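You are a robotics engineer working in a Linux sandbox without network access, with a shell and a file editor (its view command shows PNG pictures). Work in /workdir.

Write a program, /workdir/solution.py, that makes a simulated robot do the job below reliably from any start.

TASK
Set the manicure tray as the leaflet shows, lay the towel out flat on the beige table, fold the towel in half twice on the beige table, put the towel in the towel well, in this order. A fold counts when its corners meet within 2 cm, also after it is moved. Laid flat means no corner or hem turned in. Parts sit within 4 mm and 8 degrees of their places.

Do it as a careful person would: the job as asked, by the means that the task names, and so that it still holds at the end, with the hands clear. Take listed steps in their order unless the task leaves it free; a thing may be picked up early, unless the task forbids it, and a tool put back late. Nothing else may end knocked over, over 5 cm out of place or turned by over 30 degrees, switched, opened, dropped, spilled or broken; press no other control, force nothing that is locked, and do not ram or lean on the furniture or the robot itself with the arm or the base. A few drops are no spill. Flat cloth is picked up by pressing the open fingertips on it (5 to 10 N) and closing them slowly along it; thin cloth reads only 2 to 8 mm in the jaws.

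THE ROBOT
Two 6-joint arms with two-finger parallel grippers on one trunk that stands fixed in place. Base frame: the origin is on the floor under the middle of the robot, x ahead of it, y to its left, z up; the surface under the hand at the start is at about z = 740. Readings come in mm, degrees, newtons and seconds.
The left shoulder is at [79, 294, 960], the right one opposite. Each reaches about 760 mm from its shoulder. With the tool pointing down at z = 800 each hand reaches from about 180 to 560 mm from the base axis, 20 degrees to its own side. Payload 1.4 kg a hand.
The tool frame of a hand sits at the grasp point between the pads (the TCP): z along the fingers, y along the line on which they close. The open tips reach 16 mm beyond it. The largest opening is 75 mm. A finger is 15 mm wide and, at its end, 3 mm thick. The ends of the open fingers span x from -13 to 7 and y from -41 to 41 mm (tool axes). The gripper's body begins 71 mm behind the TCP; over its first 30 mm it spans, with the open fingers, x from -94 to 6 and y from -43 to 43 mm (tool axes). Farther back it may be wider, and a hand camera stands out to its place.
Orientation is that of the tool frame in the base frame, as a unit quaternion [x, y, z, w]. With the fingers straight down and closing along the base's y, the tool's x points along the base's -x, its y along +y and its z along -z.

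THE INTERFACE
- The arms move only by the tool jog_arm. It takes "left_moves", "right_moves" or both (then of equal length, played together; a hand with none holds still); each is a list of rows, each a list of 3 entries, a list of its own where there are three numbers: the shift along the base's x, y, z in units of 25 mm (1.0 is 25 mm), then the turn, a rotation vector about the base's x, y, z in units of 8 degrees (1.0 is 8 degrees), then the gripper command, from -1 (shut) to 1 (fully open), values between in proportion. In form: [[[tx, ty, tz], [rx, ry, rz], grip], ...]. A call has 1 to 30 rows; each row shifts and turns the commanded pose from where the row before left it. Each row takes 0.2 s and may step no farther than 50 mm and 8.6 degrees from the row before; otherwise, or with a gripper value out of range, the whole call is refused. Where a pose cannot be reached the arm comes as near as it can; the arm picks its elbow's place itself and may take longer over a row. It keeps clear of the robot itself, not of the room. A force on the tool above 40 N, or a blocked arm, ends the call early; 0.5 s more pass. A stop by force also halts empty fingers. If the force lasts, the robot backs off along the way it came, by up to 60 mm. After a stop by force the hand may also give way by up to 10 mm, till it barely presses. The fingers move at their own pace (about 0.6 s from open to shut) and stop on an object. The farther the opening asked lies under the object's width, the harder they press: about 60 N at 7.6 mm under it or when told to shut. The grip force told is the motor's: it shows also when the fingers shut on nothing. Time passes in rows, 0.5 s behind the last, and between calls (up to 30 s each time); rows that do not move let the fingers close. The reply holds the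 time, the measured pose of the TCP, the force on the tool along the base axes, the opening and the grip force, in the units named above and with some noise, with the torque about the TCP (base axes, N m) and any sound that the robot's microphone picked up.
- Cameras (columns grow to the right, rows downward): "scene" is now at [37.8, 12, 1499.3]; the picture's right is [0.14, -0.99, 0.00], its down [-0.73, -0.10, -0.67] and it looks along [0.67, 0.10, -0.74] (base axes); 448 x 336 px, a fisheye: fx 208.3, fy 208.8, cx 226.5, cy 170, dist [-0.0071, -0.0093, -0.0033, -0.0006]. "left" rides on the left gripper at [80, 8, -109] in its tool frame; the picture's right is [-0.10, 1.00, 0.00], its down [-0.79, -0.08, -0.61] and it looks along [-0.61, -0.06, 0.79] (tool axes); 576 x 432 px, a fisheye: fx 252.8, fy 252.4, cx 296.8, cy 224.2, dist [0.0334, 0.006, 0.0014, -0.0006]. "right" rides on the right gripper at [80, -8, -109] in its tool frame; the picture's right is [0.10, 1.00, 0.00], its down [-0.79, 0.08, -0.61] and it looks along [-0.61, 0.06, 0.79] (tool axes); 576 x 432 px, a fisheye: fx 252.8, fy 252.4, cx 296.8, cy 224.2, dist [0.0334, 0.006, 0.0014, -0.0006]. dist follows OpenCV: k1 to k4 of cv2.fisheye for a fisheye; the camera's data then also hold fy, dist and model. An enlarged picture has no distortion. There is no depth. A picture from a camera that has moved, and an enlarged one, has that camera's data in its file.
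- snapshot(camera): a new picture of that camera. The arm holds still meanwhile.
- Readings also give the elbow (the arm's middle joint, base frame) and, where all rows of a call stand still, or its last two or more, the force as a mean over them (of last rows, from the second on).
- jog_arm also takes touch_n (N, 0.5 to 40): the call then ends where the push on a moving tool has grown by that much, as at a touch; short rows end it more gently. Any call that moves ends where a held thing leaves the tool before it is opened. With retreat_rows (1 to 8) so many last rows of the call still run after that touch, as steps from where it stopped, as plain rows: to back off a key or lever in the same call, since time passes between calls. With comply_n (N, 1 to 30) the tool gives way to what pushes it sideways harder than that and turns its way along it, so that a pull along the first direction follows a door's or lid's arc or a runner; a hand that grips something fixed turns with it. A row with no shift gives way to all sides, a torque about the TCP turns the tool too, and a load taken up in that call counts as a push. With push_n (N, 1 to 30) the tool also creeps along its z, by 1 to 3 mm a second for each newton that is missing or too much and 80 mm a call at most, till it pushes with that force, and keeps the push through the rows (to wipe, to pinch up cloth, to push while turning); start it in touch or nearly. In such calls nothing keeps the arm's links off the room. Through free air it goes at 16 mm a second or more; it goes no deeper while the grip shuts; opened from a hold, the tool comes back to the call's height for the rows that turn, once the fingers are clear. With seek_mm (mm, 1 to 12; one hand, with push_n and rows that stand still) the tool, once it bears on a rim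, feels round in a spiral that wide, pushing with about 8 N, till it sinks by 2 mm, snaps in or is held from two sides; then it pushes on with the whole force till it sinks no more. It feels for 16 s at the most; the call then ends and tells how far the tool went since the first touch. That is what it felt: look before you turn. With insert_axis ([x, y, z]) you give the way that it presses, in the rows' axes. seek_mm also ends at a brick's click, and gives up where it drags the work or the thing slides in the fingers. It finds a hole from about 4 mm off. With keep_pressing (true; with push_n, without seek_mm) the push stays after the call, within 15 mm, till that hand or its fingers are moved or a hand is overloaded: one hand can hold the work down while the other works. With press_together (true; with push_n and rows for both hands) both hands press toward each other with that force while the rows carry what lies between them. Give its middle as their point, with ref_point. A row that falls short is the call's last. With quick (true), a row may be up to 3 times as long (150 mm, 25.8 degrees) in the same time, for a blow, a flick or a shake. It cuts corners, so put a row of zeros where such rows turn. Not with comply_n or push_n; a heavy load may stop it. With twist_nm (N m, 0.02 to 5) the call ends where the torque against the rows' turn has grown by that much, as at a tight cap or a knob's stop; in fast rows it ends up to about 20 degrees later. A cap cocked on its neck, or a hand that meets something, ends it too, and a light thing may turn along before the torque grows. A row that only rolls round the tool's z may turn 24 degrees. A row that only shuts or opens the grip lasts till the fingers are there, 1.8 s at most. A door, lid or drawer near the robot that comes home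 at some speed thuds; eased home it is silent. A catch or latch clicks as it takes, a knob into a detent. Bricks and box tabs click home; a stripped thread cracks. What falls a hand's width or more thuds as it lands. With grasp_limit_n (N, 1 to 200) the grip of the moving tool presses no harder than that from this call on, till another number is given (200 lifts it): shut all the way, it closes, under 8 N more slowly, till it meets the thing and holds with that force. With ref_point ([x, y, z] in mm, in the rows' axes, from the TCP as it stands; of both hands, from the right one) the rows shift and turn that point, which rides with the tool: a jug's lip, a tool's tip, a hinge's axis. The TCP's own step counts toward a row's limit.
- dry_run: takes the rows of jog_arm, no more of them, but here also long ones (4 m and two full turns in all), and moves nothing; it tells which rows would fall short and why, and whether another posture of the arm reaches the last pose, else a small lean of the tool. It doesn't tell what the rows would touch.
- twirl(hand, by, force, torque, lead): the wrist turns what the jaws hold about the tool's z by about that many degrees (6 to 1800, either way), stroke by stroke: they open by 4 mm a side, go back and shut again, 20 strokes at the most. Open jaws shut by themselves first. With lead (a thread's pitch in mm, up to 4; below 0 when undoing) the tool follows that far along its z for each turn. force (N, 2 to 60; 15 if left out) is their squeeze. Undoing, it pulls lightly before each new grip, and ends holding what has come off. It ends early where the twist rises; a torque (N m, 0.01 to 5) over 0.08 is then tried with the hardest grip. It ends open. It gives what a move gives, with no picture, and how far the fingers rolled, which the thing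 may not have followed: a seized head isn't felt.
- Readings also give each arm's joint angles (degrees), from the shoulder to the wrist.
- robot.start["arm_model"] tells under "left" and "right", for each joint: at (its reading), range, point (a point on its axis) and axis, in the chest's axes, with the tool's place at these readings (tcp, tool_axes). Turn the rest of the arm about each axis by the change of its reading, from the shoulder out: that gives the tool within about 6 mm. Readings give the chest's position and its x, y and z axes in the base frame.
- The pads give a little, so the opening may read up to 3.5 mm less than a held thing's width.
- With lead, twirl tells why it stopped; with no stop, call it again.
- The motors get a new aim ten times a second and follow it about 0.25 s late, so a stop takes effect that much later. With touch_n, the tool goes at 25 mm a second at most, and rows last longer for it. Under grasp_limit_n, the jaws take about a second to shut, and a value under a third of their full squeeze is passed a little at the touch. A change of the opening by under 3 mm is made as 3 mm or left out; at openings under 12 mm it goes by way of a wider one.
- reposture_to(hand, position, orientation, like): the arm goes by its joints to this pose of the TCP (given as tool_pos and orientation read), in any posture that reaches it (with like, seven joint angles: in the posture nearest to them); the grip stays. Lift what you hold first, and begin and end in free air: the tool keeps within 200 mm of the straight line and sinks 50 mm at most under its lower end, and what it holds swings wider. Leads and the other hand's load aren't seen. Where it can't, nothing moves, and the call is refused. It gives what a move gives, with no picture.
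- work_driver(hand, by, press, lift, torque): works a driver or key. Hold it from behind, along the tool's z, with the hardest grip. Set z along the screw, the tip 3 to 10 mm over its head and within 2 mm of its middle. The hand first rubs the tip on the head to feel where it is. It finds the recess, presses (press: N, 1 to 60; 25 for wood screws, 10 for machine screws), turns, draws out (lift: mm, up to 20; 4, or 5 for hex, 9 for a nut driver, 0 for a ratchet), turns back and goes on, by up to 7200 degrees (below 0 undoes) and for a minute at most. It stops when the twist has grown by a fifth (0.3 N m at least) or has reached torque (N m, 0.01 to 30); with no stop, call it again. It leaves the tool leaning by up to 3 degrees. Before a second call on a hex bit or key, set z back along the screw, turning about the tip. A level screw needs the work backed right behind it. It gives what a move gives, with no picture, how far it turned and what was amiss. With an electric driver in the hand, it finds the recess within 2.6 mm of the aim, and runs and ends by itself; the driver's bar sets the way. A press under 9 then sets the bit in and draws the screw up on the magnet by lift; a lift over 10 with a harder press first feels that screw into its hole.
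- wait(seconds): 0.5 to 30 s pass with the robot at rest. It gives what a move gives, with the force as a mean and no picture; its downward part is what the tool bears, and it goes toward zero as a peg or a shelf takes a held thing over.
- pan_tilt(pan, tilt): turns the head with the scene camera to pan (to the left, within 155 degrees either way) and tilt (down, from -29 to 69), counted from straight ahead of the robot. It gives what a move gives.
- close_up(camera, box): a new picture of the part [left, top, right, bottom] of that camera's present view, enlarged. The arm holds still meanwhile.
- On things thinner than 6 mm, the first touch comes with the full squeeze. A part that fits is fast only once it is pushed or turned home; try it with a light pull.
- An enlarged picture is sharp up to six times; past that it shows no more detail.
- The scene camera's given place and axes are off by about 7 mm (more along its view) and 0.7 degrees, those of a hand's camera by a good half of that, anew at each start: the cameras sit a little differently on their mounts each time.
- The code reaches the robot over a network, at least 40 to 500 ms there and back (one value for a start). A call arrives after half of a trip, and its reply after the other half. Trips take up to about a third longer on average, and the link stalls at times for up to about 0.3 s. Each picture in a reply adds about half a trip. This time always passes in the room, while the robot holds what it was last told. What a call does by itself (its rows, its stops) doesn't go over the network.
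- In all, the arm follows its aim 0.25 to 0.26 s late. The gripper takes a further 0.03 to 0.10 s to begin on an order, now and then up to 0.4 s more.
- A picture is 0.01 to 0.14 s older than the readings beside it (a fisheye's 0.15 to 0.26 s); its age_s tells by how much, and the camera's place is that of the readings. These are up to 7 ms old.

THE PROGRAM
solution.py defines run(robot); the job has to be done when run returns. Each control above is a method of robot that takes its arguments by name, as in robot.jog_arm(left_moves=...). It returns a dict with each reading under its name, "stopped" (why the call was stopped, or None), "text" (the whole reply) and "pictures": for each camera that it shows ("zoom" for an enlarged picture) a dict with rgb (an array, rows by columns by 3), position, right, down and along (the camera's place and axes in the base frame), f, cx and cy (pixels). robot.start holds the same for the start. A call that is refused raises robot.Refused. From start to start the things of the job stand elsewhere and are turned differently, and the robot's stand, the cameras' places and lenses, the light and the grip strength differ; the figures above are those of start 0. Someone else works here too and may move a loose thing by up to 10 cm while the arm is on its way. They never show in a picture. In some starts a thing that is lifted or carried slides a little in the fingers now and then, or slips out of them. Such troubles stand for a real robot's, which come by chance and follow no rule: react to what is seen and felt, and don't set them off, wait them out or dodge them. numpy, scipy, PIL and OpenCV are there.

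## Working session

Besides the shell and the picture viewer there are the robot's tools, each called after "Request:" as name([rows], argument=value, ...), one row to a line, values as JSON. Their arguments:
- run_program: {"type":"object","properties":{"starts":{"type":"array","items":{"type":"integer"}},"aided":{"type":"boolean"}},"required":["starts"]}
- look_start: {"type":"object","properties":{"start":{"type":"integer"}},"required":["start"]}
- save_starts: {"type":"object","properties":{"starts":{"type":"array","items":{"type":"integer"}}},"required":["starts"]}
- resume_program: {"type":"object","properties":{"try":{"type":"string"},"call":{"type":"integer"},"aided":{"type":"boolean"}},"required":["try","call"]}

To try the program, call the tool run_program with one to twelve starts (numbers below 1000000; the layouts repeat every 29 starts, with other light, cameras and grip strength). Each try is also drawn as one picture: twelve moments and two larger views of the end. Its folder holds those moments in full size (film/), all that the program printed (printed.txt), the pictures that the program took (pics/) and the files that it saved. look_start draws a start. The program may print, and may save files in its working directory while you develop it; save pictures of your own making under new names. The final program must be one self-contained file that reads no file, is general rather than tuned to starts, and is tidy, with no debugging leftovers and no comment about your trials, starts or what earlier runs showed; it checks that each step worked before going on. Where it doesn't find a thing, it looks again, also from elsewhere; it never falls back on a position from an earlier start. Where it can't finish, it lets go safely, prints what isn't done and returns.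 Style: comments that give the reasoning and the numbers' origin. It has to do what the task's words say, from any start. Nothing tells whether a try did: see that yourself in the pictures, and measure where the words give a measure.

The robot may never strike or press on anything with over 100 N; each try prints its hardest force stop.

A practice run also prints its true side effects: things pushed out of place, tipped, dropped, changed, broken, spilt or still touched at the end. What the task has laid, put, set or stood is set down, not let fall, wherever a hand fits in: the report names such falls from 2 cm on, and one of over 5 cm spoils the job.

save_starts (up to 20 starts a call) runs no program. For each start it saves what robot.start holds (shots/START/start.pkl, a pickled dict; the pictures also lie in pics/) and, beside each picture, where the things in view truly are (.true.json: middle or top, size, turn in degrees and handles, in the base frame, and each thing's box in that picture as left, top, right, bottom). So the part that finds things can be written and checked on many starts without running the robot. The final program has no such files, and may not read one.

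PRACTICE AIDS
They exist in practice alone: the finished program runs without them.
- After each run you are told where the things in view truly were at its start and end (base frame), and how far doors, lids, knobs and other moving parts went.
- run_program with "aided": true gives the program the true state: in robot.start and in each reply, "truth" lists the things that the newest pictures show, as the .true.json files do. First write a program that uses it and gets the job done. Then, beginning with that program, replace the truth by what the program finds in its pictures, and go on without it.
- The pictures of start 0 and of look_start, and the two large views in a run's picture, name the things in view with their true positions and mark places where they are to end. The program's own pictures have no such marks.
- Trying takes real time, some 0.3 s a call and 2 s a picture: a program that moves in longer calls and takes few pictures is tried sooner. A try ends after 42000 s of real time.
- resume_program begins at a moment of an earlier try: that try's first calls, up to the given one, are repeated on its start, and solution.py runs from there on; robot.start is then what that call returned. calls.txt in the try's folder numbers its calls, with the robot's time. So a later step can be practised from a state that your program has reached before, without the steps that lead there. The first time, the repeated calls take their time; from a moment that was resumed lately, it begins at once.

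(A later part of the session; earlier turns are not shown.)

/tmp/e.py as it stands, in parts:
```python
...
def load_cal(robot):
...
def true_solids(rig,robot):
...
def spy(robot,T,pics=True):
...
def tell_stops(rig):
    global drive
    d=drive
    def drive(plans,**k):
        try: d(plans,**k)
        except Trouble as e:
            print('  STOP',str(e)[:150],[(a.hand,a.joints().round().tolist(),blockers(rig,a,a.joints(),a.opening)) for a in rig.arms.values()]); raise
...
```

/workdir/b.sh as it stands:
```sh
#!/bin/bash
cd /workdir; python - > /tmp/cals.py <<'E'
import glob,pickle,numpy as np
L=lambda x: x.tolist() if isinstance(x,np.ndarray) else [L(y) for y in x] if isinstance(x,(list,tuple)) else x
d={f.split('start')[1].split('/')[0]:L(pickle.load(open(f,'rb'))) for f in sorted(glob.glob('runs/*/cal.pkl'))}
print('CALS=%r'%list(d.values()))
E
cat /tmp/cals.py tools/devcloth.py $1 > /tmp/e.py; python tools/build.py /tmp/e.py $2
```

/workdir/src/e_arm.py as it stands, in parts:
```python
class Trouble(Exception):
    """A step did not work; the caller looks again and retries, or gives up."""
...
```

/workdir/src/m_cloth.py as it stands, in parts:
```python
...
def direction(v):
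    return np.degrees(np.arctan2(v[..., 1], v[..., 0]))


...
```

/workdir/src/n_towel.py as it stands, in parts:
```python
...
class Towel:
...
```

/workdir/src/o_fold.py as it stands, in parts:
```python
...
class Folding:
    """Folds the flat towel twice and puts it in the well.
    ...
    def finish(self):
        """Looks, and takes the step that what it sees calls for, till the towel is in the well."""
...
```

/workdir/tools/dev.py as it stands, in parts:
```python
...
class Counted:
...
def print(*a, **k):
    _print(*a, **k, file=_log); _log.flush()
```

```bash
cd /workdir && cat src/a_geom.py src/b_cam.py src/c_edges.py tools/dev.py tools/devcloth.py; cat st.sh last.sh e.sh; cat tools/build.py
```

```text
import contextlib
import math
import re
import time

import cv2
import numpy as np
from scipy import ndimage, optimize, spatial
from scipy.sparse import csgraph
from scipy.spatial.transform import Rotation

TABLE_Z = 740.0
UP = np.array([0.0, 0.0, 1.0])
DOWN_TOOL = np.diag([-1.0, 1.0, -1.0])      # fingers down, closing along the base's y


def unit(v):
    v = np.asarray(v, float)
    return v / (np.linalg.norm(v) + 1e-12)


def rot(vec):
    """Rotation matrix of a rotation vector in radians."""
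    return cv2.Rodrigues(np.asarray(vec, float).reshape(3, 1))[0]


def rotvec(R):
    return Rotation.from_matrix(R).as_rotvec()


def about(axis, deg):
    """Rotation matrices about a base axis, for one angle or an array of them."""
    c, s = np.cos(np.radians(deg)), np.sin(np.radians(deg))
    R, i, j = np.zeros(np.shape(deg) + (3, 3)), (axis + 1) % 3, (axis + 2) % 3
    R[..., axis, axis], R[..., i, i], R[..., j, j], R[..., j, i], R[..., i, j] = 1.0, c, c, s, -s
    return R


def rx(deg):
    return about(0, deg)


def ry(deg):
    return about(1, deg)


def rz(deg):
    return about(2, deg)


def combinations(*values):
    """Every combination of the given values, as one array for each."""
    return [grid.ravel() for grid in np.meshgrid(*values, indexing="ij")]


def wrap(deg, period=360.0):
    return (deg + period / 2) % period - period / 2


def tool_R(yaw=0.0, pitch=0.0, roll=0.0):
    """Tool axes: fingers down, tipped outward by pitch and sideways by roll, then turned by yaw."""
    return rz(yaw) @ ry(np.negative(pitch)) @ rx(roll) @ DOWN_TOOL


# Link lengths and joint ranges are those of robot.start["arm_model"], moved to
# the posture in which the upper arm stands upright and the tool points down.
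SIDE = {"left": 1.0, "right": -1.0}
UPPER_ARM = 264.0
FOREARM = np.array([245.0, 0.0, 60.0])
WRIST_DROP = 74.0
TCP_FROM_WRIST = np.array([44.0, 0.0, 166.3])
JOINT_LOW = np.array([-148.0, -88.0, -88.0, -178.0, -88.0, -118.0])
JOINT_HIGH = np.array([148.0, 118.0, 85.0, -2.0, 88.0, 118.0])


def forward(hand, q, links=False):
    """The tool's place and axes at six angles about the base's own axes (or at many such sets)."""
    R = rz(q[..., 0])
    shoulder = np.array([60.0, 300.0 * SIDE[hand], 960.0]) + R[..., 0] * 20.0
    R = R @ ry(q[..., 1])
    elbow = shoulder + R[..., 2] * UPPER_ARM
    R = R @ ry(q[..., 2])
    pitch_joint = elbow + R @ FOREARM
    R = R @ ry(q[..., 3])
    wrist, outward = pitch_joint - R[..., 2] * WRIST_DROP, R[..., 0]
    R = R @ rx(q[..., 4]) @ rz(q[..., 5]) @ DOWN_TOOL
    p = wrist + R @ TCP_FROM_WRIST
    return (p, R, (shoulder, elbow, pitch_joint, wrist, outward)) if links else (p, R)


def inverse(hand, p, R):
    """Joint angles (elbow up) for tool poses. One out of reach gives a straight elbow."""
    w = p - R @ TCP_FROM_WRIST - np.array([60.0, 300.0 * SIDE[hand], 960.0])
    q1 = np.arctan2(w[..., 1], w[..., 0])
    M = rz(-np.degrees(q1)) @ R @ DOWN_TOOL
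    q5 = np.arcsin(np.clip(-M[..., 1, 2], -1, 1))
    pitch = np.arctan2(M[..., 0, 2], M[..., 2, 2])
    q6 = np.arctan2(M[..., 1, 0], M[..., 1, 1])
    r = np.hypot(w[..., 0], w[..., 1]) - 20.0 + WRIST_DROP * np.sin(pitch)
    z = w[..., 2] + WRIST_DROP * np.cos(pitch)
    fore = math.hypot(FOREARM[0], FOREARM[2])
    c = np.clip((r * r + z * z - UPPER_ARM ** 2 - fore ** 2) / (2 * UPPER_ARM * fore), -1, 1)
    bend = np.arccos(c)
    q2 = np.arctan2(r, z) - np.arctan2(fore * np.sin(bend), UPPER_ARM + fore * c)
    q3 = bend - math.atan2(FOREARM[0], FOREARM[2])
    return np.degrees(np.stack([q1, q2, q3, pitch - q2 - q3, q5, q6], -1))


def joint_margin(q):
    """Degrees to the nearest joint limit; a nearly straight elbow counts as one."""
    bend = q[..., 2] + math.degrees(math.atan2(FOREARM[0], FOREARM[2]))
    return np.minimum(np.minimum(q - JOINT_LOW, JOINT_HIGH - q).min(-1), (bend - 14.0) / 2)


class View:
    """One picture with its camera: maps between pixels and the base frame."""

    def __init__(self, pic):
        self.rgb = np.asarray(pic["rgb"])
        self.p = np.array(pic["position"], float)
        u, _, vt = np.linalg.svd(np.column_stack([pic["right"], pic["down"], pic["along"]]))
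        self.R = u @ vt
        self.f = np.array([pic["f"], pic.get("fy", pic["f"])], float)
        self.c = np.array([pic["cx"], pic["cy"]], float)
        self.dist = np.array(pic["dist"], float) if pic.get("model") == "fisheye" else None

    def _bend(self, theta):
        t2, k = theta * theta, self.dist
        return theta * (1 + t2 * (k[0] + t2 * (k[1] + t2 * (k[2] + t2 * k[3]))))

    def pixels(self, X):
        """Pixels of points given in the camera's own axes."""
        if self.dist is None:
            return X[..., :2] / np.maximum(X[..., 2:], 1e-3) * self.f + self.c
        r = np.hypot(X[..., 0], X[..., 1]) + 1e-9
        theta = np.minimum(np.arctan2(r, X[..., 2]), 1.6)
        return X[..., :2] * (self._bend(theta) / r)[..., None] * self.f + self.c

    def project(self, P):
        return self.pixels((np.asarray(P, float) - self.p) @ self.R)

    def own_rays(self, px):
        m = (np.asarray(px, float) - self.c) / self.f
        r = np.linalg.norm(m, axis=-1, keepdims=True) + 1e-9
        theta = np.arctan(r) if self.dist is None else r.copy()
        if self.dist is not None:
            for _ in range(8):
                theta = np.minimum(theta + r - self._bend(theta), 1.6)
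        return np.concatenate([m / r * np.sin(theta), np.cos(theta)], -1)

    def rays(self, px):
        return self.own_rays(px) @ self.R.T

    def on_plane(self, px, z):
        d = self.rays(px)
        return self.p + d * ((z - self.p[2]) / np.minimum(d[..., 2], -1e-3))[..., None]

    def inside(self, px, border=2):
        h, w = self.rgb.shape[:2]
        return ((px[..., 0] >= border) & (px[..., 0] <= w - 1 - border)
                & (px[..., 1] >= border) & (px[..., 1] <= h - 1 - border))


def log_colour(rgb):
    """In log colour a change of light or of colour cast is only an offset."""
    return np.log(np.asarray(rgb, np.float32) + 6.0)


def sample(image, px):
    px = np.asarray(px, np.float32)
    flat = px.reshape(-1, 2)
    pad = -len(flat) % 256                     # cv2.remap takes no very long rows
    grid = np.vstack([flat, np.zeros((pad, 2), np.float32)]).reshape(-1, 256, 2)
    out = cv2.remap(image, grid, None, cv2.INTER_LINEAR, borderMode=cv2.BORDER_REPLICATE)
    return out.reshape(len(flat) + pad, -1)[:len(flat)].reshape(px.shape[:-1] + image.shape[2:])


def edge_normals(view, X, along, out):
    """Pixels and outward unit normals of edge points (all in the camera's axes)."""
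    px = view.pixels(X)
    t = view.pixels(X + 0.3 * along) - px
    n = np.stack([t[:, 1], -t[:, 0]], 1)
    n /= np.linalg.norm(n, axis=1, keepdims=True) + 1e-9
    side = ((view.pixels(X + 0.3 * out) - px) * n).sum(1)
    return px, n * np.where(side < 0, -1, 1)[:, None]


def profiles(image, px, n, reach, step=0.5):
    """Colour along each normal, averaged over three lines side by side."""
    s = np.arange(-reach, reach + 0.01, step)
    t = np.stack([-n[:, 1], n[:, 0]], 1)
    line = px[:, None] + s[None, :, None] * n[:, None]
    return s, sum(sample(image, line + k * t[:, None]) for k in (-1.0, 0.0, 1.0)) / 3


def best_peaks(s, score):
    """Place (finer than a step) and height of each row's highest inner peak."""
    peak = (score[:, 1:-1] >= score[:, :-2]) & (score[:, 1:-1] > score[:, 2:])
    k = np.where(peak, score[:, 1:-1], -1).argmax(1) + 1
    i = np.arange(len(k))
    a, b, c = score[i, k - 1], score[i, k], score[i, k + 1]
    shift = np.clip(0.5 * (a - c) / np.minimum(a - 2 * b + c, -1e-9), -0.5, 0.5)
    return s[k] + shift * (s[1] - s[0]), np.where(peak[i, k - 1], b, 0.0)


def robust_step(J, r, w, prior_info, prior_off, scale):
    """Gauss-Newton step with Cauchy weights, so that stray edges count little."""
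    d = np.zeros(J.shape[1])
    for k in range(6):
        e = r - J @ d
        c = scale * (2.0 if k < 2 else 1.0)
        ww = w / (1 + (e / c) ** 2) ** 2
        H = J.T @ (J * ww[:, None])
        d = np.linalg.solve(H + prior_info, J.T @ (ww * r) - prior_info @ prior_off)
    return d, H, r - J @ d


def pose_jacobian(view, X, n, centre):
    """Change of the edges along their normals for a small shift and a turn about centre."""
    px = view.pixels(X)
    g = np.stack([((view.pixels(X + 0.05 * e) - px) * n).sum(1) / 0.05 for e in np.eye(3)], 1)
    return np.hstack([g, np.cross(X - centre, g)])


# ---- development only
import pickle, base64, sys
np.set_printoptions(precision=1, suppress=True, linewidth=170)
class Counted:
    def __init__(s, robot, n=0):
        s._r = robot; s.n = n; s.start = robot.start; s.Refused = robot.Refused; s.truth = {}; s.t=0
        s._note(robot.start)
    def _note(s, r):
        for t in (r.get('truth') or []): s.truth[t['name']] = t
        s.t = r.get('time_s', s.t)
    def __getattr__(s, name):
        if name.startswith('_'): raise AttributeError(name)
        def f(**kw):
            s.n += 1
            r = getattr(s._r, name)(**kw); s._note(r); s.last = r
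            return r
        return f
class _P(pickle.Pickler):
    def persistent_id(s, o): return 'robot' if isinstance(o, Counted) else None
    def reducer_override(s, o):
        if type(o).__module__ not in ('builtins', 'numpy') and not isinstance(o, type) and type(o).__name__ in globals() and hasattr(o, '__dict__'):
            return (str, ('',)) if False else NotImplemented
        return NotImplemented
def flat(o, memo):
    if isinstance(o, Counted): return ('@robot',)
    if id(o) in memo: return ('@ref', id(o))
    if type(o).__name__ in globals() and hasattr(o, '__dict__'):
        memo[id(o)] = o
        return ('@obj', type(o).__name__, id(o), {k: flat(v, memo) for k, v in o.__dict__.items() if not callable(v)})
    if isinstance(o, dict): return ('@dict', [(flat(k, memo), flat(v, memo)) for k, v in o.items()])
    if isinstance(o, list): return [flat(v, memo) for v in o]
    if isinstance(o, tuple): return ('@tup', [flat(v, memo) for v in o])
    return o
def unflat(o, robot, memo):
    if isinstance(o, tuple):
        if o[0] == '@robot': return robot
        if o[0] == '@ref': return memo[o[1]]
        if o[0] == '@dict': return dict([(unflat(k, robot, memo), unflat(v, robot, memo)) for k, v in o[1]])
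        if o[0] == '@tup': return tuple(unflat(v, robot, memo) for v in o[1])
        x = object.__new__(globals()[o[1]]); memo[o[2]] = x
        for k, v in o[3].items(): x.__dict__[k] = unflat(v, robot, memo)
        return x
    if isinstance(o, dict): return {k: unflat(v, robot, memo) for k, v in o.items()}
    if isinstance(o, list): return [unflat(v, robot, memo) for v in o]
    return o
def checkpoint(robot, name, obj):
    pickle.dump((robot.n, flat(obj, {})), open('ck_%s.pkl' % name, 'wb'))
def restore(robot):
    import zlib
    n, o = pickle.loads(zlib.decompress(base64.b64decode(STATE)))
    robot.n = n
    o = unflat(o, robot, {}); rig = getattr(o, 'rig', o); a, b = rig.arms.values(); a.other, b.other = b, a
    for x in (a, b):
        if not hasattr(x, 'reply'): x.read(robot.wait(seconds=0.5))
    return o
_log = open('log.txt', 'w')
_print = print
def print(*a, **k):
    _print(*a, **k, file=_log); _log.flush()
def show(robot,rig,tag,zoom=True):
    rig.overview(); t=robot.truth['towel']; c=np.array(t['own_corners'])
    if zoom:
        m=np.array(t['centre'],float); rig.close_view(m+np.array([[-200,-200,0],[200,200,0],[-200,200,0],[200,-200,0]]))
    print(tag,'call',robot.n,'t',robot.t,c.astype(int).tolist(),'open',t['lies_open'],'top',t['top_z'],'sides',np.linalg.norm(c-np.roll(c,-1,0),axis=1).astype(int))
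    return np.array([mine(rig,robot,p) for p in c])
def mine(rig,robot,p):
    t=robot.truth['manicure tray']; return rz(rig.tray[2]-t['yaw'])@(np.array(p,float)-[t['centre'][0],t['centre'][1],0])+[rig.tray[0],rig.tray[1],0]
def P(*a): return np.array(a,float)
def pinch(a,xy,R,opening=38,force=5,z=757):
    g=np.r_[xy[:2],z+40]; g0=opening/37.5-1
    a.through([(g+[0,0,50],R),(g,R)],grip=g0); a.settle(g,R,mm=2,tries=2)
    a.through([(np.r_[g[:2],z],R)],step=8,still=1)
    base=a.q+a.lag; d=a.pressing([0,0,-force])
    a._send([base+d*.5,base+d,base+d]+[base+d]*10,[g0]*3+list(np.linspace(g0,-1,8))+[-1,-1]); print('pinch',a.pose()[0],a.force,a.opening)
def load_cal(robot):
    rig=Rig(robot)
    for l,r,fix,head,tray in CALS:
        if np.linalg.norm(np.r_[l,r]-np.r_[robot.start['left_tool_pos'],robot.start['right_tool_pos']])<3:
            for a,f in zip(rig.arms.values(),fix): a.set_fix(np.array(f))
            rig.head_fix=tuple(np.array(h) for h in head); robot.pan_tilt(pan=0,tilt=60)
            rig.rest_both()
            rig.overview(); rig.set_tray(np.array(tray)); rig.find_table(); return rig
    rig.calibrate(); checkpoint(robot,'cal',rig)
    pickle.dump((robot.start['left_tool_pos'],robot.start['right_tool_pos'],[a.fix for a in rig.arms.values()],rig.head_fix,rig.tray),open('cal.pkl','wb'))
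    return rig
_n=[0]
def seen(robot,T,tag,o=None):
    o=o or T.look(); t=robot.truth['towel']; c=np.array([mine(T.rig,robot,p) for p in t['own_corners']])
    print(tag,'call',robot.n,'t',int(robot.t),c.astype(int).tolist(),'open',t['lies_open'],'top',t['top_z'],'sides',np.linalg.norm(c-np.roll(c,-1,0),axis=1).astype(int),'area',int(o.area/100),'rect',o.rectangle()[2].round())
    D=spatial.distance.pdist(c[:,:2])
    if 'fold' in tag or 'well' in tag: n=o.rectangle()[1]; print('   GAPS',D.round(),((c-c[c[:,2].argmin()])[:,:2]@np.c_[n,left_of(n)]).round().astype(int).tolist(),c[:,2].astype(int))
    im=T.plan.rgb.copy(); px=lambda p: tuple(T.plan.to_px(p).round().astype(int).tolist())
    for t in o.tips(): cv2.line(im,px(t.xy-4*t.inward),px(t.xy-16*t.inward),(0,255,0) if t.crisp else (255,255,0),2)
    for k,p in enumerate(c): cv2.circle(im,px(p),3+3*k,(255,0,0),1)
    im=np.ascontiguousarray(im.transpose(1,0,2)[::-1,::-1]); im=cv2.resize(im,None,fx=.7,fy=.7,interpolation=cv2.INTER_AREA); cv2.putText(im,tag,(3,14),0,.5,(255,255,255),1)
    _n[0]+=1; cv2.imwrite('t%02d.png'%_n[0],im[...,::-1]); pickle.dump((T.plan.rgb,T.plan.low,o.points,c),open('t%02d.pkl'%_n[0],'wb'))
    return o,c
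def corners(robot,rig): return np.array([mine(rig,robot,p) for p in robot.truth['towel']['own_corners']])
def rescue(T,e):
    print(' TROUBLE',e)
    for a in (T.left,T.right):
        p,R=a.pose()
        if p[2]<1150:
            a.jaws(40)
            try: a.through([(p+40*UP,R)])
            except Trouble: pass
def true_solids(rig,robot):
    for n,t in robot.truth.items():
        if n in ('manicure tray','towel','beige table','towel well') or 'centre' not in t: continue
        c=mine(rig,robot,t['centre']); s=np.array(t['size'])/2
        if t.get('tilt',0)>5: s[:]=s.max()
        rig.room.solids[n]=Solid(c,rz(t['yaw']),s)
    R,p=tray_pose(rig.tray)
    for n,h in dict(lotion=99,cleanser=84,block=85,file=110,cup=42,jar=44,pot=36,pusher=112).items():
        x,y,r,_=HOLES[n]; rig.room.solids['set '+n]=Solid(p+R@[x,y,6+h/2],R,[r+2,r+2,h/2],True)
def film(rig,tag):
    v=rig.overview(); im=cv2.resize(v.rgb[90:336,60:300],None,fx=1.5,fy=1.5,interpolation=cv2.INTER_CUBIC); cv2.putText(im,tag,(3,14),0,.5,(255,255,255),1)
    _n[0]+=1; cv2.imwrite('t%02d.png'%_n[0],im[...,::-1])
def fences(a,b): m=at((a[:2]+b[:2])/2,0); return (m,unit(at(a[:2]-b[:2],0))),(m,unit(at(b[:2]-a[:2],0)))
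def handpic(a,tag,size=60):
    v=a.look(); p,R=a.pose(); z=a.look_closely(v,p+R[:,2]*14+np.array([[size,0,0],[-size,0,0],[0,size,0],[0,-size,0]]),0)
    im=cv2.resize(z.rgb,(380,380),interpolation=cv2.INTER_AREA); cv2.putText(im,tag,(3,14),0,.5,(255,255,255),1)
    _n[0]+=1; cv2.imwrite('t%02d.png'%_n[0],im[...,::-1])

def spy(robot,T,pics=True):
    look=T.look; H=T.hands; pinch=H.pinch; k=[0]
    def look2(*a):
        o=look(*a); seen(robot,T,str(getattr(T,'last',None)),o); k[0]+=1; checkpoint(robot,'%d'%robot.n,T.rig); return o
    def pinch2(a,p,*args):
        w=pinch(a,p,*args); print(' pinch',a.hand,p.xy,'L',p.layers,'op',p.opening,'cost %.0f yaw %.0f tilt %.0f'%(p.cost,direction(p.R[:,1])-90,math.degrees(math.acos(min(1,-p.R[2,2])))),'->',w)
        if pics and p.layers: handpic(a,'%s L%d %.1f'%(a.hand,p.layers,w))
        return w
    T.look=look2; H.pinch=pinch2
def blockers(rig,arm,q,op=50,lim=45):
    C,r=arm_shapes(arm,[q],op); c=C[0,0]; out={n:(round((s.distance(c)-r).min()),int((s.distance(c)-r).argmin())) for n,s in list(rig.room.solids.items())+[('body%d'%k,b) for k,b in enumerate(rig.room.body)] if (s.distance(c)-r).min()<lim}
    g=gaps_between((C,r),rig.room.other_arm(arm))[0]
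    if g<lim: out['arm']=round(g)
    return out
def tell_stops(rig):
    global drive
    d=drive
    def drive(plans,**k):
        try: d(plans,**k)
        except Trouble as e:
            print('  STOP',str(e)[:150],[(a.hand,a.joints().round().tolist(),blockers(rig,a,a.joints(),a.opening)) for a in rig.arms.values()]); raise
#!/bin/bash
# st.sh [cols] [scale] [glob]: logs and own pictures of the latest batch
cd /workdir; n=$(ls runs | tail -1 | cut -c1-3); date; for d in runs/${n}_*; do echo "== $d"; grep -v '^DBG calib' $d/log.txt | cut -c1-${W:-220} | tail -${L:-40}; tail -3 $d/printed.txt; done; python tools/mont.py v/m.png ${1:-6} ${2:-0.7} $(ls runs/${n}_*/${3:-t*}.png)
#!/bin/bash
# last.sh n cols scale: logs and pictures of the last n tries
cd /workdir; date; D=$(ls -d runs/* | tail -$1); for d in $D; do echo "== $d"; grep -v '^DBG calib' $d/log.txt | sed -E 's/\[\[.*\]\] open/open/' | cut -c1-${W:-170} | tail -${L:-40}; grep -A6 Traceback $d/printed.txt | tail -3; done; python tools/mont.py v/m.png ${2:-6} ${3:-0.7} $(for d in $D; do ls $d/t*.png; done)
#!/bin/bash
# e.sh lib ck "body"
cd /workdir; { cat $1; echo "def run(robot):
    robot=Counted(robot); rig=restore(robot); T=rig if isinstance(rig,Towel) else Towel(rig); rig=T.rig; tell_stops(rig); spy(robot,T,False)
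    try:
        $3
    except Trouble as e: print('TROUBLE',e)"; } > /tmp/exp.py; ./b.sh /tmp/exp.py $2
import sys,glob,zlib,base64
# build.py experiment.py [checkpoint.pkl]
s=''.join(open(f).read() for f in sorted(glob.glob('/workdir/src/[a-y]_*.py')))+open('/workdir/tools/dev.py').read()
s+='\nSTATE=%r\n'%(base64.b64encode(zlib.compress(open(sys.argv[2],'rb').read())) if len(sys.argv)>2 else None)
s+=open(sys.argv[1]).read()
compile(s,'solution.py','exec')
open('/workdir/solution.py','w').write(s)
import symtable,builtins
top=symtable.symtable(s,'s','exec'); names={x.get_name() for x in top.get_symbols() if x.is_assigned() or x.is_imported() or x.is_namespace()}|set(dir(builtins))
def walk(t):
    for x in t.get_symbols():
        if x.is_global() and x.is_referenced() and x.get_name() not in names: print('UNDEFINED',x.get_name(),'in',t.get_name())
    for c in t.get_children(): walk(c)
walk(top)
```

```bash
cd /workdir && cat > exp22.py <<'E'
def run(robot):
    robot=Counted(robot); rig=load_cal(robot); true_solids(rig,robot); T=Towel(rig); tell_stops(rig); spy(robot,T,False); F=Folding(T)
    print('site',T.site.origin,direction(T.site.ahead),'fold',F.side,F.site.origin,direction(F.site.ahead),rig.front,rig.side)
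    look=T.look; n=[0]
    def capped(*a):
        o=look(*a); n[0]+=1
        if n[0]>=8 and not a: raise Trouble('cap')
        return o
    T.look=capped
    try: F.finish(); print('DONE')
    except Trouble as e: print('TROUBLE',e)
E
./b.sh exp22.py
```

```text
(no output)
```

Request:
run_program(starts=[0,2,7,11,16,19,21,25,26,27,5,14], aided=true)

```text
start 0: the program ran to its end; ended at 321 s after 131 calls; force stops 0; side effects: none; picture: runs/044_start0/film.png
truly, at the start (base frame, mm): manicure tray middle [425.0, 16.0, 752.0], turned -89.0 degrees; hand lotion bottle middle [605.0, -326.0, 768.0], turned -117.0 degrees; cleanser bottle middle [430.0, -504.0, 782.0], turned 74.0 degrees; shine block middle [542.0, -382.0, 782.0], turned 152.0 degrees; salon file middle [522.0, -215.0, 805.0], turned -90.0 degrees; soaking cup middle [308.0, -430.0, 761.0], turned -95.0 degrees; cuticle cream jar middle [244.0, -225.0, 766.0], turned -176.0 degrees; dappen pot middle [470.0, -406.0, 758.0], turned 161.0 degrees; cuticle pusher middle [375.0, -295.0, 806.0], turned -90.0 degrees; towel middle [410.0, 228.0, 764.0], its own corners [[500.0, 294.0, 744.0], [417.0, 238.0, 743.0], [254.0, 177.0, 750.0], [454.0, 303.0, 762.0]], 28% lying open; beige table top [627.0, -390.0, 740.0], turned -90.0 degrees; towel well top [363.0, 15.0, 746.0], turned -89.0 degrees; manicure board middle [410.0, -255.0, 754.0], turned -90.0 degrees
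truly, at the end (base frame, mm): manicure tray middle [425.0, 16.0, 752.0], turned -89.0 degrees; hand lotion bottle middle [605.0, -326.0, 768.0], turned -117.0 degrees; cleanser bottle middle [430.0, -504.0, 782.0], turned 74.0 degrees; shine block middle [542.0, -382.0, 782.0], turned 152.0 degrees; salon file middle [522.0, -215.0, 805.0], turned -90.0 degrees; soaking cup middle [308.0, -430.0, 761.0], turned -95.0 degrees; cuticle cream jar middle [244.0, -225.0, 766.0], turned -176.0 degrees; dappen pot middle [470.0, -406.0, 758.0], turned 161.0 degrees; cuticle pusher middle [375.0, -295.0, 806.0], turned -90.0 degrees; towel middle [377.0, 13.0, 759.0], its own corners [[314.0, -59.0, 753.0], [311.0, -70.0, 767.0], [317.0, -62.0, 769.0], [325.0, -64.0, 749.0]], 27% lying open; beige table top [627.0, -390.0, 740.0], turned -90.0 degrees; towel well top [363.0, 15.0, 746.0], turned -89.0 degrees

start 2: the program ran to its end; ended at 428 s after 154 calls; force stops 0; side effects: none; picture: runs/044_start2/film.png
truly, at the start (base frame, mm): manicure tray middle [395.0, -58.0, 752.0], turned -5.0 degrees; hand lotion bottle middle [490.0, -350.0, 797.0], turned 58.0 degrees; cleanser bottle middle [382.0, -529.0, 782.0], turned 90.0 degrees; shine block middle [285.0, -410.0, 790.0], turned -176.0 degrees; salon file middle [466.0, -303.0, 805.0], turned -89.0 degrees; soaking cup middle [197.0, -516.0, 761.0], turned 81.0 degrees; cuticle cream jar middle [536.0, -460.0, 762.0], turned -140.0 degrees; dappen pot middle [444.0, -489.0, 758.0], turned -60.0 degrees; cuticle pusher middle [319.0, -385.0, 806.0], turned -89.0 degrees; towel middle [360.0, 171.0, 764.0], its own corners [[473.0, 206.0, 745.0], [372.0, 177.0, 743.0], [197.0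, 188.0, 755.0], [425.0, 215.0, 757.0]], 28% lying open; beige table top [577.0, -490.0, 740.0], turned -90.0 degrees; towel well top [390.0, -120.0, 746.0], turned -5.0 degrees; manicure board middle [354.0, -344.0, 754.0], turned -89.0 degrees
truly, at the end (base frame, mm): manicure tray middle [395.0, -58.0, 752.0], turned -5.0 degrees; hand lotion bottle middle [490.0, -350.0, 797.0], turned 58.0 degrees; cleanser bottle middle [382.0, -529.0, 782.0], turned 90.0 degrees; shine block middle [285.0, -410.0, 790.0], turned -176.0 degrees; salon file middle [466.0, -303.0, 805.0], turned -89.0 degrees; soaking cup middle [197.0, -516.0, 761.0], turned 81.0 degrees; cuticle cream jar middle [536.0, -460.0, 762.0], turned -140.0 degrees; dappen pot middle [444.0, -489.0, 758.0], turned -60.0 degrees; cuticle pusher middle [319.0, -385.0, 806.0], turned -89.0 degrees; towel middle [435.0, 256.0, 743.0], its own corners [[603.0, 126.0, 743.0], [598.0, 384.0, 744.0], [265.0, 388.0, 743.0], [269.0, 136.0, 749.0]], 100% lying open; towel well top [390.0, -120.0, 746.0], turned -5.0 degrees

start 7: the program ran to its end; ended at 322 s after 125 calls; force stops 0; side effects: none; picture: runs/044_start7/film.png
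truly, at the start (base frame, mm): manicure tray middle [424.0, 35.0, 752.0], turned -157.0 degrees; hand lotion bottle middle [531.0, -418.0, 789.0], turned 126.0 degrees; cleanser bottle middle [388.0, -378.0, 755.0], turned 1.0 degrees; shine block middle [341.0, -256.0, 790.0], turned 56.0 degrees; salon file middle [523.0, -215.0, 805.0], turned -90.0 degrees; soaking cup middle [272.0, -341.0, 766.0], turned -170.0 degrees; cuticle cream jar middle [461.0, -367.0, 762.0], turned -144.0 degrees; dappen pot middle [293.0, -261.0, 766.0], turned -168.0 degrees; cuticle pusher middle [375.0, -295.0, 806.0], turned -90.0 degrees; towel middle [515.0, 238.0, 768.0], its own corners [[599.0, 310.0, 744.0], [519.0, 248.0, 743.0], [372.0, 165.0, 763.0], [547.0, 315.0, 751.0]], 23% lying open; beige table top [627.0, -390.0, 740.0], turned -90.0 degrees; towel well top [400.0, 92.0, 746.0], turned -157.0 degrees; manicure board middle [410.0, -255.0, 754.0], turned -90.0 degrees
truly, at the end (base frame, mm): manicure tray middle [424.0, 35.0, 752.0], turned -157.0 degrees; hand lotion bottle middle [531.0, -418.0, 789.0], turned 126.0 degrees; cleanser bottle middle [388.0, -378.0, 755.0], turned 1.0 degrees; shine block middle [341.0, -256.0, 790.0], turned 56.0 degrees; salon file middle [523.0, -215.0, 805.0], turned -90.0 degrees; soaking cup middle [272.0, -341.0, 766.0], turned -170.0 degrees; cuticle cream jar middle [461.0, -367.0, 762.0], turned -144.0 degrees; dappen pot middle [293.0, -261.0, 766.0], turned -168.0 degrees; cuticle pusher middle [375.0, -295.0, 806.0], turned -90.0 degrees; towel middle [433.0, 304.0, 748.0], its own corners [[426.0, 384.0, 744.0], [238.0, 292.0, 748.0], [383.0, 304.0, 743.0], [627.0, 318.0, 743.0]], 63% lying open; beige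 table top [627.0, -390.0, 740.0], turned -90.0 degrees; towel well top [400.0, 92.0, 746.0], turned -157.0 degrees

start 11: the program ran to its end; ended at 331 s after 129 calls; force stops 0; side effects: none; picture: runs/044_start11/film.png
truly, at the start (base frame, mm): manicure tray middle [427.0, 31.0, 752.0], turned 169.0 degrees; hand lotion bottle middle [463.0, -464.0, 789.0], turned 178.0 degrees; cleanser bottle middle [624.0, -253.0, 782.0], turned -70.0 degrees; shine block middle [366.0, -492.0, 782.0], turned -173.0 degrees; salon file middle [523.0, -215.0, 805.0], turned -90.0 degrees; soaking cup middle [609.0, -359.0, 761.0], turned -146.0 degrees; cuticle cream jar middle [390.0, -396.0, 762.0], turned 166.0 degrees; dappen pot middle [291.0, -265.0, 766.0], turned -54.0 degrees; cuticle pusher middle [375.0, -295.0, 806.0], turned -90.0 degrees; towel middle [410.0, 258.0, 764.0], its own corners [[506.0, 312.0, 744.0], [418.0, 260.0, 743.0], [259.0, 213.0, 747.0], [461.0, 342.0, 747.0]], 29% lying open; beige table top [627.0, -390.0, 740.0], turned -90.0 degrees; towel well top [439.0, 92.0, 746.0], turned 169.0 degrees; manicure board middle [410.0, -255.0, 754.0], turned -90.0 degrees
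truly, at the end (base frame, mm): manicure tray middle [427.0, 31.0, 752.0], turned 169.0 degrees; hand lotion bottle middle [463.0, -464.0, 789.0], turned 178.0 degrees; cleanser bottle middle [624.0, -253.0, 782.0], turned -70.0 degrees; shine block middle [366.0, -492.0, 782.0], turned -173.0 degrees; salon file middle [523.0, -215.0, 805.0], turned -90.0 degrees; soaking cup middle [609.0, -359.0, 761.0], turned -146.0 degrees; cuticle cream jar middle [390.0, -396.0, 762.0], turned 166.0 degrees; dappen pot middle [291.0, -265.0, 766.0], turned -54.0 degrees; cuticle pusher middle [375.0, -295.0, 806.0], turned -90.0 degrees; towel middle [442.0, 91.0, 759.0], its own corners [[353.0, 45.0, 760.0], [357.0, 37.0, 754.0], [354.0, 48.0, 749.0], [355.0, 52.0, 771.0]], 27% lying open; beige table top [627.0, -390.0, 740.0], turned -90.0 degrees; towel well top [439.0, 92.0, 746.0], turned 169.0 degrees

start 16: the program ran to its end; ended at 325 s after 129 calls; force stops 0; side effects: none; picture: runs/044_start16/film.png
truly, at the start (base frame, mm): manicure tray middle [414.0, -6.0, 752.0], turned -79.0 degrees; hand lotion bottle middle [270.0, -291.0, 797.0], turned 104.0 degrees; cleanser bottle middle [592.0, -247.0, 755.0], turned -90.0 degrees; shine block middle [439.0, -470.0, 782.0], turned 2.0 degrees; salon file middle [512.0, -210.0, 805.0], turned -90.0 degrees; soaking cup middle [504.0, -409.0, 761.0], turned 66.0 degrees; cuticle cream jar middle [289.0, -209.0, 770.0], turned -90.0 degrees; dappen pot middle [585.0, -328.0, 758.0], turned -136.0 degrees; cuticle pusher middle [365.0, -291.0, 806.0], turned -90.0 degrees; towel middle [384.0, 307.0, 763.0], its own corners [[495.0, 340.0, 745.0], [401.0, 313.0, 743.0], [221.0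, 313.0, 751.0], [448.0, 366.0, 752.0]], 28% lying open; beige table top [627.0, -390.0, 740.0], turned -90.0 degrees; towel well top [353.0, -18.0, 746.0], turned -79.0 degrees; manicure board middle [400.0, -251.0, 754.0], turned -90.0 degrees
truly, at the end (base frame, mm): manicure tray middle [414.0, -6.0, 752.0], turned -79.0 degrees; hand lotion bottle middle [270.0, -291.0, 797.0], turned 104.0 degrees; cleanser bottle middle [592.0, -247.0, 755.0], turned -90.0 degrees; shine block middle [439.0, -470.0, 782.0], turned 2.0 degrees; salon file middle [512.0, -210.0, 805.0], turned -90.0 degrees; soaking cup middle [504.0, -409.0, 761.0], turned 66.0 degrees; cuticle cream jar middle [289.0, -209.0, 770.0], turned -90.0 degrees; dappen pot middle [585.0, -328.0, 758.0], turned -136.0 degrees; cuticle pusher middle [365.0, -291.0, 806.0], turned -90.0 degrees; towel middle [363.0, -18.0, 758.0], its own corners [[320.0, -109.0, 755.0], [309.0, -106.0, 767.0], [324.0, -102.0, 772.0], [327.0, -112.0, 749.0]], 28% lying open; beige table top [627.0, -390.0, 740.0], turned -90.0 degrees; towel well top [353.0, -18.0, 746.0], turned -79.0 degrees

start 19: the program ran to its end; ended at 363 s after 126 calls; force stops 0; side effects: none; picture: runs/044_start19/film.png
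truly, at the start (base frame, mm): manicure tray middle [430.0, -27.0, 752.0], turned -97.0 degrees; hand lotion bottle middle [353.0, -473.0, 789.0], turned -71.0 degrees; cleanser bottle middle [503.0, -442.0, 782.0], turned 173.0 degrees; shine block middle [339.0, -259.0, 790.0], turned 156.0 degrees; salon file middle [523.0, -215.0, 805.0], turned -90.0 degrees; soaking cup middle [265.0, -266.0, 769.0], turned -77.0 degrees; cuticle cream jar middle [468.0, -218.0, 770.0], turned -88.0 degrees; dappen pot middle [557.0, -302.0, 766.0], turned -144.0 degrees; cuticle pusher middle [375.0, -295.0, 806.0], turned -90.0 degrees; towel middle [460.0, 303.0, 762.0], its own corners [[560.0, 357.0, 744.0], [469.0, 311.0, 743.0], [300.0, 265.0, 758.0], [513.0, 375.0, 754.0]], 29% lying open; beige table top [627.0, -390.0, 740.0], turned -90.0 degrees; towel well top [368.0, -19.0, 746.0], turned -97.0 degrees; manicure board middle [410.0, -255.0, 754.0], turned -90.0 degrees
truly, at the end (base frame, mm): manicure tray middle [430.0, -27.0, 752.0], turned -97.0 degrees; hand lotion bottle middle [353.0, -473.0, 789.0], turned -71.0 degrees; cleanser bottle middle [503.0, -442.0, 782.0], turned 173.0 degrees; shine block middle [339.0, -259.0, 790.0], turned 156.0 degrees; salon file middle [523.0, -215.0, 805.0], turned -90.0 degrees; soaking cup middle [265.0, -266.0, 769.0], turned -77.0 degrees; cuticle cream jar middle [468.0, -218.0, 770.0], turned -88.0 degrees; dappen pot middle [557.0, -302.0, 766.0], turned -144.0 degrees; cuticle pusher middle [375.0, -295.0, 806.0], turned -90.0 degrees; towel middle [370.0, -23.0, 758.0], its own corners [[430.0, -105.0, 762.0], [430.0, -105.0, 752.0], [414.0, -107.0, 749.0], [420.0, -108.0, 770.0]], 28% lying open;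 beige table top [627.0, -390.0, 740.0], turned -90.0 degrees; towel well top [368.0, -19.0, 746.0], turned -97.0 degrees

start 21: the program ran to its end; ended at 410 s after 159 calls; force stops 0; side effects: none; picture: runs/044_start21/film.png
truly, at the start (base frame, mm): manicure tray middle [425.0, 67.0, 752.0], turned 172.0 degrees; hand lotion bottle middle [600.0, -325.0, 789.0], turned 86.0 degrees; cleanser bottle middle [436.0, -225.0, 790.0], turned 47.0 degrees; shine block middle [486.0, -198.0, 790.0], turned 84.0 degrees; salon file middle [518.0, -210.0, 805.0], turned -90.0 degrees; soaking cup middle [272.0, -392.0, 761.0], turned 17.0 degrees; cuticle cream jar middle [524.0, -438.0, 762.0], turned 9.0 degrees; dappen pot middle [311.0, -295.0, 766.0], turned -130.0 degrees; cuticle pusher middle [370.0, -289.0, 806.0], turned -90.0 degrees; towel middle [467.0, 304.0, 763.0], its own corners [[572.0, 350.0, 745.0], [476.0, 313.0, 743.0], [305.0, 295.0, 750.0], [524.0, 372.0, 749.0]], 28% lying open; beige table top [628.0, -390.0, 740.0], turned -90.0 degrees; towel well top [434.0, 128.0, 746.0], turned 172.0 degrees; manicure board middle [405.0, -250.0, 754.0], turned -90.0 degrees
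truly, at the end (base frame, mm): manicure tray middle [425.0, 67.0, 752.0], turned 172.0 degrees; hand lotion bottle middle [600.0, -325.0, 789.0], turned 86.0 degrees; cleanser bottle middle [436.0, -225.0, 790.0], turned 47.0 degrees; shine block middle [486.0, -198.0, 790.0], turned 84.0 degrees; salon file middle [518.0, -210.0, 805.0], turned -90.0 degrees; soaking cup middle [272.0, -392.0, 761.0], turned 17.0 degrees; cuticle cream jar middle [524.0, -438.0, 762.0], turned 9.0 degrees; dappen pot middle [311.0, -295.0, 766.0], turned -130.0 degrees; cuticle pusher middle [370.0, -289.0, 806.0], turned -90.0 degrees; towel middle [449.0, 363.0, 747.0], its own corners [[531.0, 453.0, 763.0], [413.0, 259.0, 748.0], [317.0, 239.0, 743.0], [328.0, 497.0, 743.0]], 66% lying open; beige table top [628.0, -390.0, 740.0], turned -90.0 degrees; towel well top [434.0, 128.0, 746.0], turned 172.0 degrees

start 25: the program ran to its end; ended at 472 s after 178 calls; force stops 0; side effects: none; picture: runs/044_start25/film.png
truly, at the start (base frame, mm): manicure tray middle [508.0, -10.0, 752.0], turned -1.0 degrees; hand lotion bottle middle [351.0, -535.0, 789.0], turned 96.0 degrees; cleanser bottle middle [530.0, -276.0, 790.0], turned 29.0 degrees; shine block middle [528.0, -445.0, 752.0], turned 0.0 degrees; salon file middle [573.0, -265.0, 805.0], turned -90.0 degrees; soaking cup middle [312.0, -436.0, 761.0], turned -35.0 degrees; cuticle cream jar middle [379.0, -240.0, 770.0], turned 88.0 degrees; dappen pot middle [612.0, -430.0, 758.0], turned -22.0 degrees; cuticle pusher middle [425.0, -345.0, 806.0], turned -90.0 degrees; towel middle [517.0, 248.0, 763.0], its own corners [[613.0, 309.0, 744.0], [527.0, 258.0, 743.0], [357.0,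 207.0, 747.0], [568.0, 321.0, 763.0]], 29% lying open; beige table top [678.0, -440.0, 740.0], turned -90.0 degrees; towel well top [507.0, -72.0, 746.0], turned -1.0 degrees; manicure board middle [460.0, -305.0, 754.0], turned -90.0 degrees
truly, at the end (base frame, mm): manicure tray middle [508.0, -10.0, 752.0], turned -1.0 degrees; hand lotion bottle middle [351.0, -535.0, 789.0], turned 96.0 degrees; cleanser bottle middle [530.0, -276.0, 790.0], turned 29.0 degrees; shine block middle [528.0, -445.0, 752.0], turned 0.0 degrees; salon file middle [573.0, -265.0, 805.0], turned -90.0 degrees; soaking cup middle [312.0, -436.0, 761.0], turned -35.0 degrees; cuticle cream jar middle [379.0, -240.0, 770.0], turned 88.0 degrees; dappen pot middle [612.0, -430.0, 758.0], turned -22.0 degrees; cuticle pusher middle [425.0, -345.0, 806.0], turned -90.0 degrees; towel middle [534.0, 224.0, 759.0], its own corners [[532.0, 302.0, 752.0], [504.0, 286.0, 743.0], [527.0, 235.0, 743.0], [601.0, 297.0, 743.0]], 26% lying open; beige table top [678.0, -440.0, 740.0], turned -90.0 degrees; towel well top [507.0, -72.0, 746.0], turned -1.0 degrees

start 26: the program ran to its end; ended at 414 s after 155 calls; force stops 0; side effects: none; picture: runs/044_start26/film.png
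truly, at the start (base frame, mm): manicure tray middle [434.0, -7.0, 752.0], turned -80.0 degrees; hand lotion bottle middle [588.0, -310.0, 789.0], turned -178.0 degrees; cleanser bottle middle [239.0, -229.0, 782.0], turned -165.0 degrees; shine block middle [476.0, -379.0, 782.0], turned 127.0 degrees; salon file middle [523.0, -215.0, 805.0], turned -90.0 degrees; soaking cup middle [357.0, -506.0, 761.0], turned 7.0 degrees; cuticle cream jar middle [609.0, -484.0, 762.0], turned -92.0 degrees; dappen pot middle [365.0, -249.0, 766.0], turned 33.0 degrees; cuticle pusher middle [375.0, -295.0, 806.0], turned -90.0 degrees; towel middle [428.0, 185.0, 763.0], its own corners [[524.0, 246.0, 744.0], [437.0, 194.0, 743.0], [268.0, 146.0, 753.0], [479.0, 257.0, 765.0]], 28% lying open; beige table top [627.0, -390.0, 740.0], turned -90.0 degrees; towel well top [373.0, -17.0, 746.0], turned -80.0 degrees; manicure board middle [410.0, -255.0, 754.0], turned -90.0 degrees
truly, at the end (base frame, mm): manicure tray middle [434.0, -7.0, 752.0], turned -80.0 degrees; hand lotion bottle middle [588.0, -310.0, 789.0], turned -178.0 degrees; cleanser bottle middle [239.0, -229.0, 782.0], turned -165.0 degrees; shine block middle [476.0, -379.0, 782.0], turned 127.0 degrees; salon file middle [523.0, -215.0, 805.0], turned -90.0 degrees; soaking cup middle [357.0, -506.0, 761.0], turned 7.0 degrees; cuticle cream jar middle [609.0, -484.0, 762.0], turned -92.0 degrees; dappen pot middle [365.0, -249.0, 766.0], turned 33.0 degrees; cuticle pusher middle [375.0, -295.0, 806.0], turned -90.0 degrees; towel middle [426.0, 336.0, 749.0], its own corners [[380.0, 346.0, 750.0], [251.0, 404.0, 743.0], [449.0, 155.0, 757.0], [492.0, 221.0, 758.0]], 57% lying open; beige table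 top [627.0, -390.0, 740.0], turned -90.0 degrees; towel well top [373.0, -17.0, 746.0], turned -80.0 degrees

start 27: the program ran to its end; ended at 190 s after 95 calls; force stops 0; side effects: set towel is still touched; picture: runs/044_start27/film.png
truly, at the start (base frame, mm): manicure tray middle [474.0, 87.0, 752.0], turned 167.0 degrees; hand lotion bottle middle [510.0, -317.0, 789.0], turned -122.0 degrees; cleanser bottle middle [662.0, -239.0, 773.0], turned 134.0 degrees; shine block middle [542.0, -227.0, 790.0], turned -79.0 degrees; salon file middle [573.0, -165.0, 805.0], turned -90.0 degrees; soaking cup middle [495.0, -163.0, 769.0], turned 79.0 degrees; cuticle cream jar middle [469.0, -470.0, 762.0], turned -138.0 degrees; dappen pot middle [322.0, -364.0, 758.0], turned -81.0 degrees; cuticle pusher middle [425.0, -245.0, 806.0], turned -90.0 degrees; towel middle [535.0, 285.0, 766.0], its own corners [[618.0, 357.0, 744.0], [541.0, 293.0, 743.0], [395.0, 209.0, 754.0], [563.0, 351.0, 743.0]], 26% lying open; beige table top [677.0, -340.0, 740.0], turned -90.0 degrees; towel well top [488.0, 148.0, 746.0], turned 167.0 degrees; manicure board middle [460.0, -205.0, 754.0], turned -90.0 degrees
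truly, at the end (base frame, mm): manicure tray middle [474.0, 87.0, 752.0], turned 167.0 degrees; hand lotion bottle middle [510.0, -317.0, 789.0], turned -122.0 degrees; cleanser bottle middle [662.0, -239.0, 773.0], turned 134.0 degrees; shine block middle [542.0, -227.0, 790.0], turned -79.0 degrees; salon file middle [573.0, -165.0, 805.0], turned -90.0 degrees; soaking cup middle [495.0, -163.0, 769.0], turned 79.0 degrees; cuticle cream jar middle [469.0, -470.0, 762.0], turned -138.0 degrees; dappen pot middle [322.0, -364.0, 758.0], turned -81.0 degrees; cuticle pusher middle [425.0, -245.0, 806.0], turned -90.0 degrees; towel middle [709.0, -49.0, 1025.0], its own corners [[737.0, -12.0, 1138.0], [754.0, -40.0, 916.0], [717.0, -8.0, 872.0], [761.0, -30.0, 1112.0]], 10% lying open; beige table top [677.0, -340.0, 740.0], turned -90.0 degrees; towel well top [488.0, 148.0, 746.0], turned 167.0 degrees; manicure tray leaflet middle [789.0, -84.0, 873.0], turned -95.0 degrees

start 5: the program ran to its end; ended at 472 s after 244 calls; force stops 0; side effects: none; picture: runs/044_start5/film.png
truly, at the start (base frame, mm): manicure tray middle [424.0, -66.0, 752.0], turned 158.0 degrees; hand lotion bottle middle [599.0, -324.0, 789.0], turned -165.0 degrees; cleanser bottle middle [351.0, -320.0, 790.0], turned 54.0 degrees; shine block middle [454.0, -308.0, 790.0], turned 57.0 degrees; salon file middle [505.0, -312.0, 805.0], turned -90.0 degrees; soaking cup middle [295.0, -590.0, 761.0], turned 169.0 degrees; cuticle cream jar middle [403.0, -465.0, 760.0], turned 0.0 degrees; dappen pot middle [583.0, -477.0, 758.0], turned -157.0 degrees; cuticle pusher middle [357.0, -392.0, 806.0], turned -90.0 degrees; towel middle [467.0, 153.0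, 764.0], its own corners [[565.0, 207.0, 745.0], [471.0, 163.0, 743.0], [314.0, 137.0, 744.0], [520.0, 223.0, 757.0]], 25% lying open; beige table top [627.0, -490.0, 740.0], turned -90.0 degrees; towel well top [447.0, -9.0, 746.0], turned 158.0 degrees; manicure board middle [392.0, -352.0, 754.0], turned -90.0 degrees
truly, at the end (base frame, mm): manicure tray middle [424.0, -66.0, 752.0], turned 158.0 degrees; hand lotion bottle middle [599.0, -324.0, 789.0], turned -165.0 degrees; cleanser bottle middle [351.0, -320.0, 790.0], turned 54.0 degrees; shine block middle [454.0, -308.0, 790.0], turned 57.0 degrees; salon file middle [505.0, -312.0, 805.0], turned -90.0 degrees; soaking cup middle [295.0, -590.0, 761.0], turned 169.0 degrees; cuticle cream jar middle [403.0, -465.0, 760.0], turned 0.0 degrees; dappen pot middle [583.0, -477.0, 758.0], turned -157.0 degrees; cuticle pusher middle [357.0, -392.0, 806.0], turned -90.0 degrees; towel middle [476.0, 284.0, 750.0], its own corners [[469.0, 271.0, 755.0], [551.0, 379.0, 752.0], [374.0, 413.0, 749.0], [317.0, 274.0, 745.0]], 53% lying open; beige table top [627.0, -490.0, 740.0], turned -90.0 degrees; towel well top [447.0, -9.0, 746.0], turned 158.0 degrees

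start 14: the program ran to its end; ended at 543 s after 252 calls; force stops 0; side effects: none; picture: runs/044_start14/film.png
truly, at the start (base frame, mm): manicure tray middle [397.0, 20.0, 752.0], turned -97.0 degrees; hand lotion bottle middle [462.0, -459.0, 789.0], turned -94.0 degrees; cleanser bottle middle [281.0, -412.0, 782.0], turned 128.0 degrees; shine block middle [503.0, -338.0, 790.0], turned -150.0 degrees; salon file middle [479.0, -264.0, 805.0], turned -92.0 degrees; soaking cup middle [283.0, -486.0, 761.0], turned 106.0 degrees; cuticle cream jar middle [368.0, -427.0, 762.0], turned -46.0 degrees; dappen pot middle [430.0, -283.0, 766.0], turned 24.0 degrees; cuticle pusher middle [329.0, -339.0, 806.0], turned -92.0 degrees; towel middle [345.0, 233.0, 763.0], its own corners [[426.0, 312.0, 744.0], [352.0, 245.0, 743.0], [194.0, 164.0, 749.0], [371.0, 313.0, 747.0]], 27% lying open; beige table top [577.0, -440.0, 740.0], turned -90.0 degrees; towel well top [336.0, 28.0, 746.0], turned -97.0 degrees; manicure board middle [365.0, -300.0, 754.0], turned -92.0 degrees
truly, at the end (base frame, mm): manicure tray middle [397.0, 20.0, 752.0], turned -97.0 degrees; hand lotion bottle middle [462.0, -459.0, 789.0], turned -94.0 degrees; cleanser bottle middle [281.0, -412.0, 782.0], turned 128.0 degrees; shine block middle [503.0, -338.0, 790.0], turned -150.0 degrees; salon file middle [479.0, -264.0, 805.0], turned -92.0 degrees; soaking cup middle [283.0, -486.0, 761.0], turned 106.0 degrees; cuticle cream jar middle [368.0, -427.0, 762.0], turned -46.0 degrees; dappen pot middle [430.0, -283.0, 766.0], turned 24.0 degrees; cuticle pusher middle [329.0, -339.0, 806.0], turned -92.0 degrees; towel middle [338.0, 23.0, 758.0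], its own corners [[396.0, -57.0, 761.0], [402.0, -54.0, 753.0], [386.0, -62.0, 749.0], [365.0, -72.0, 761.0]], 28% lying open; beige table top [577.0, -440.0, 740.0], turned -90.0 degrees; towel well top [336.0, 28.0, 746.0], turned -97.0 degrees
```

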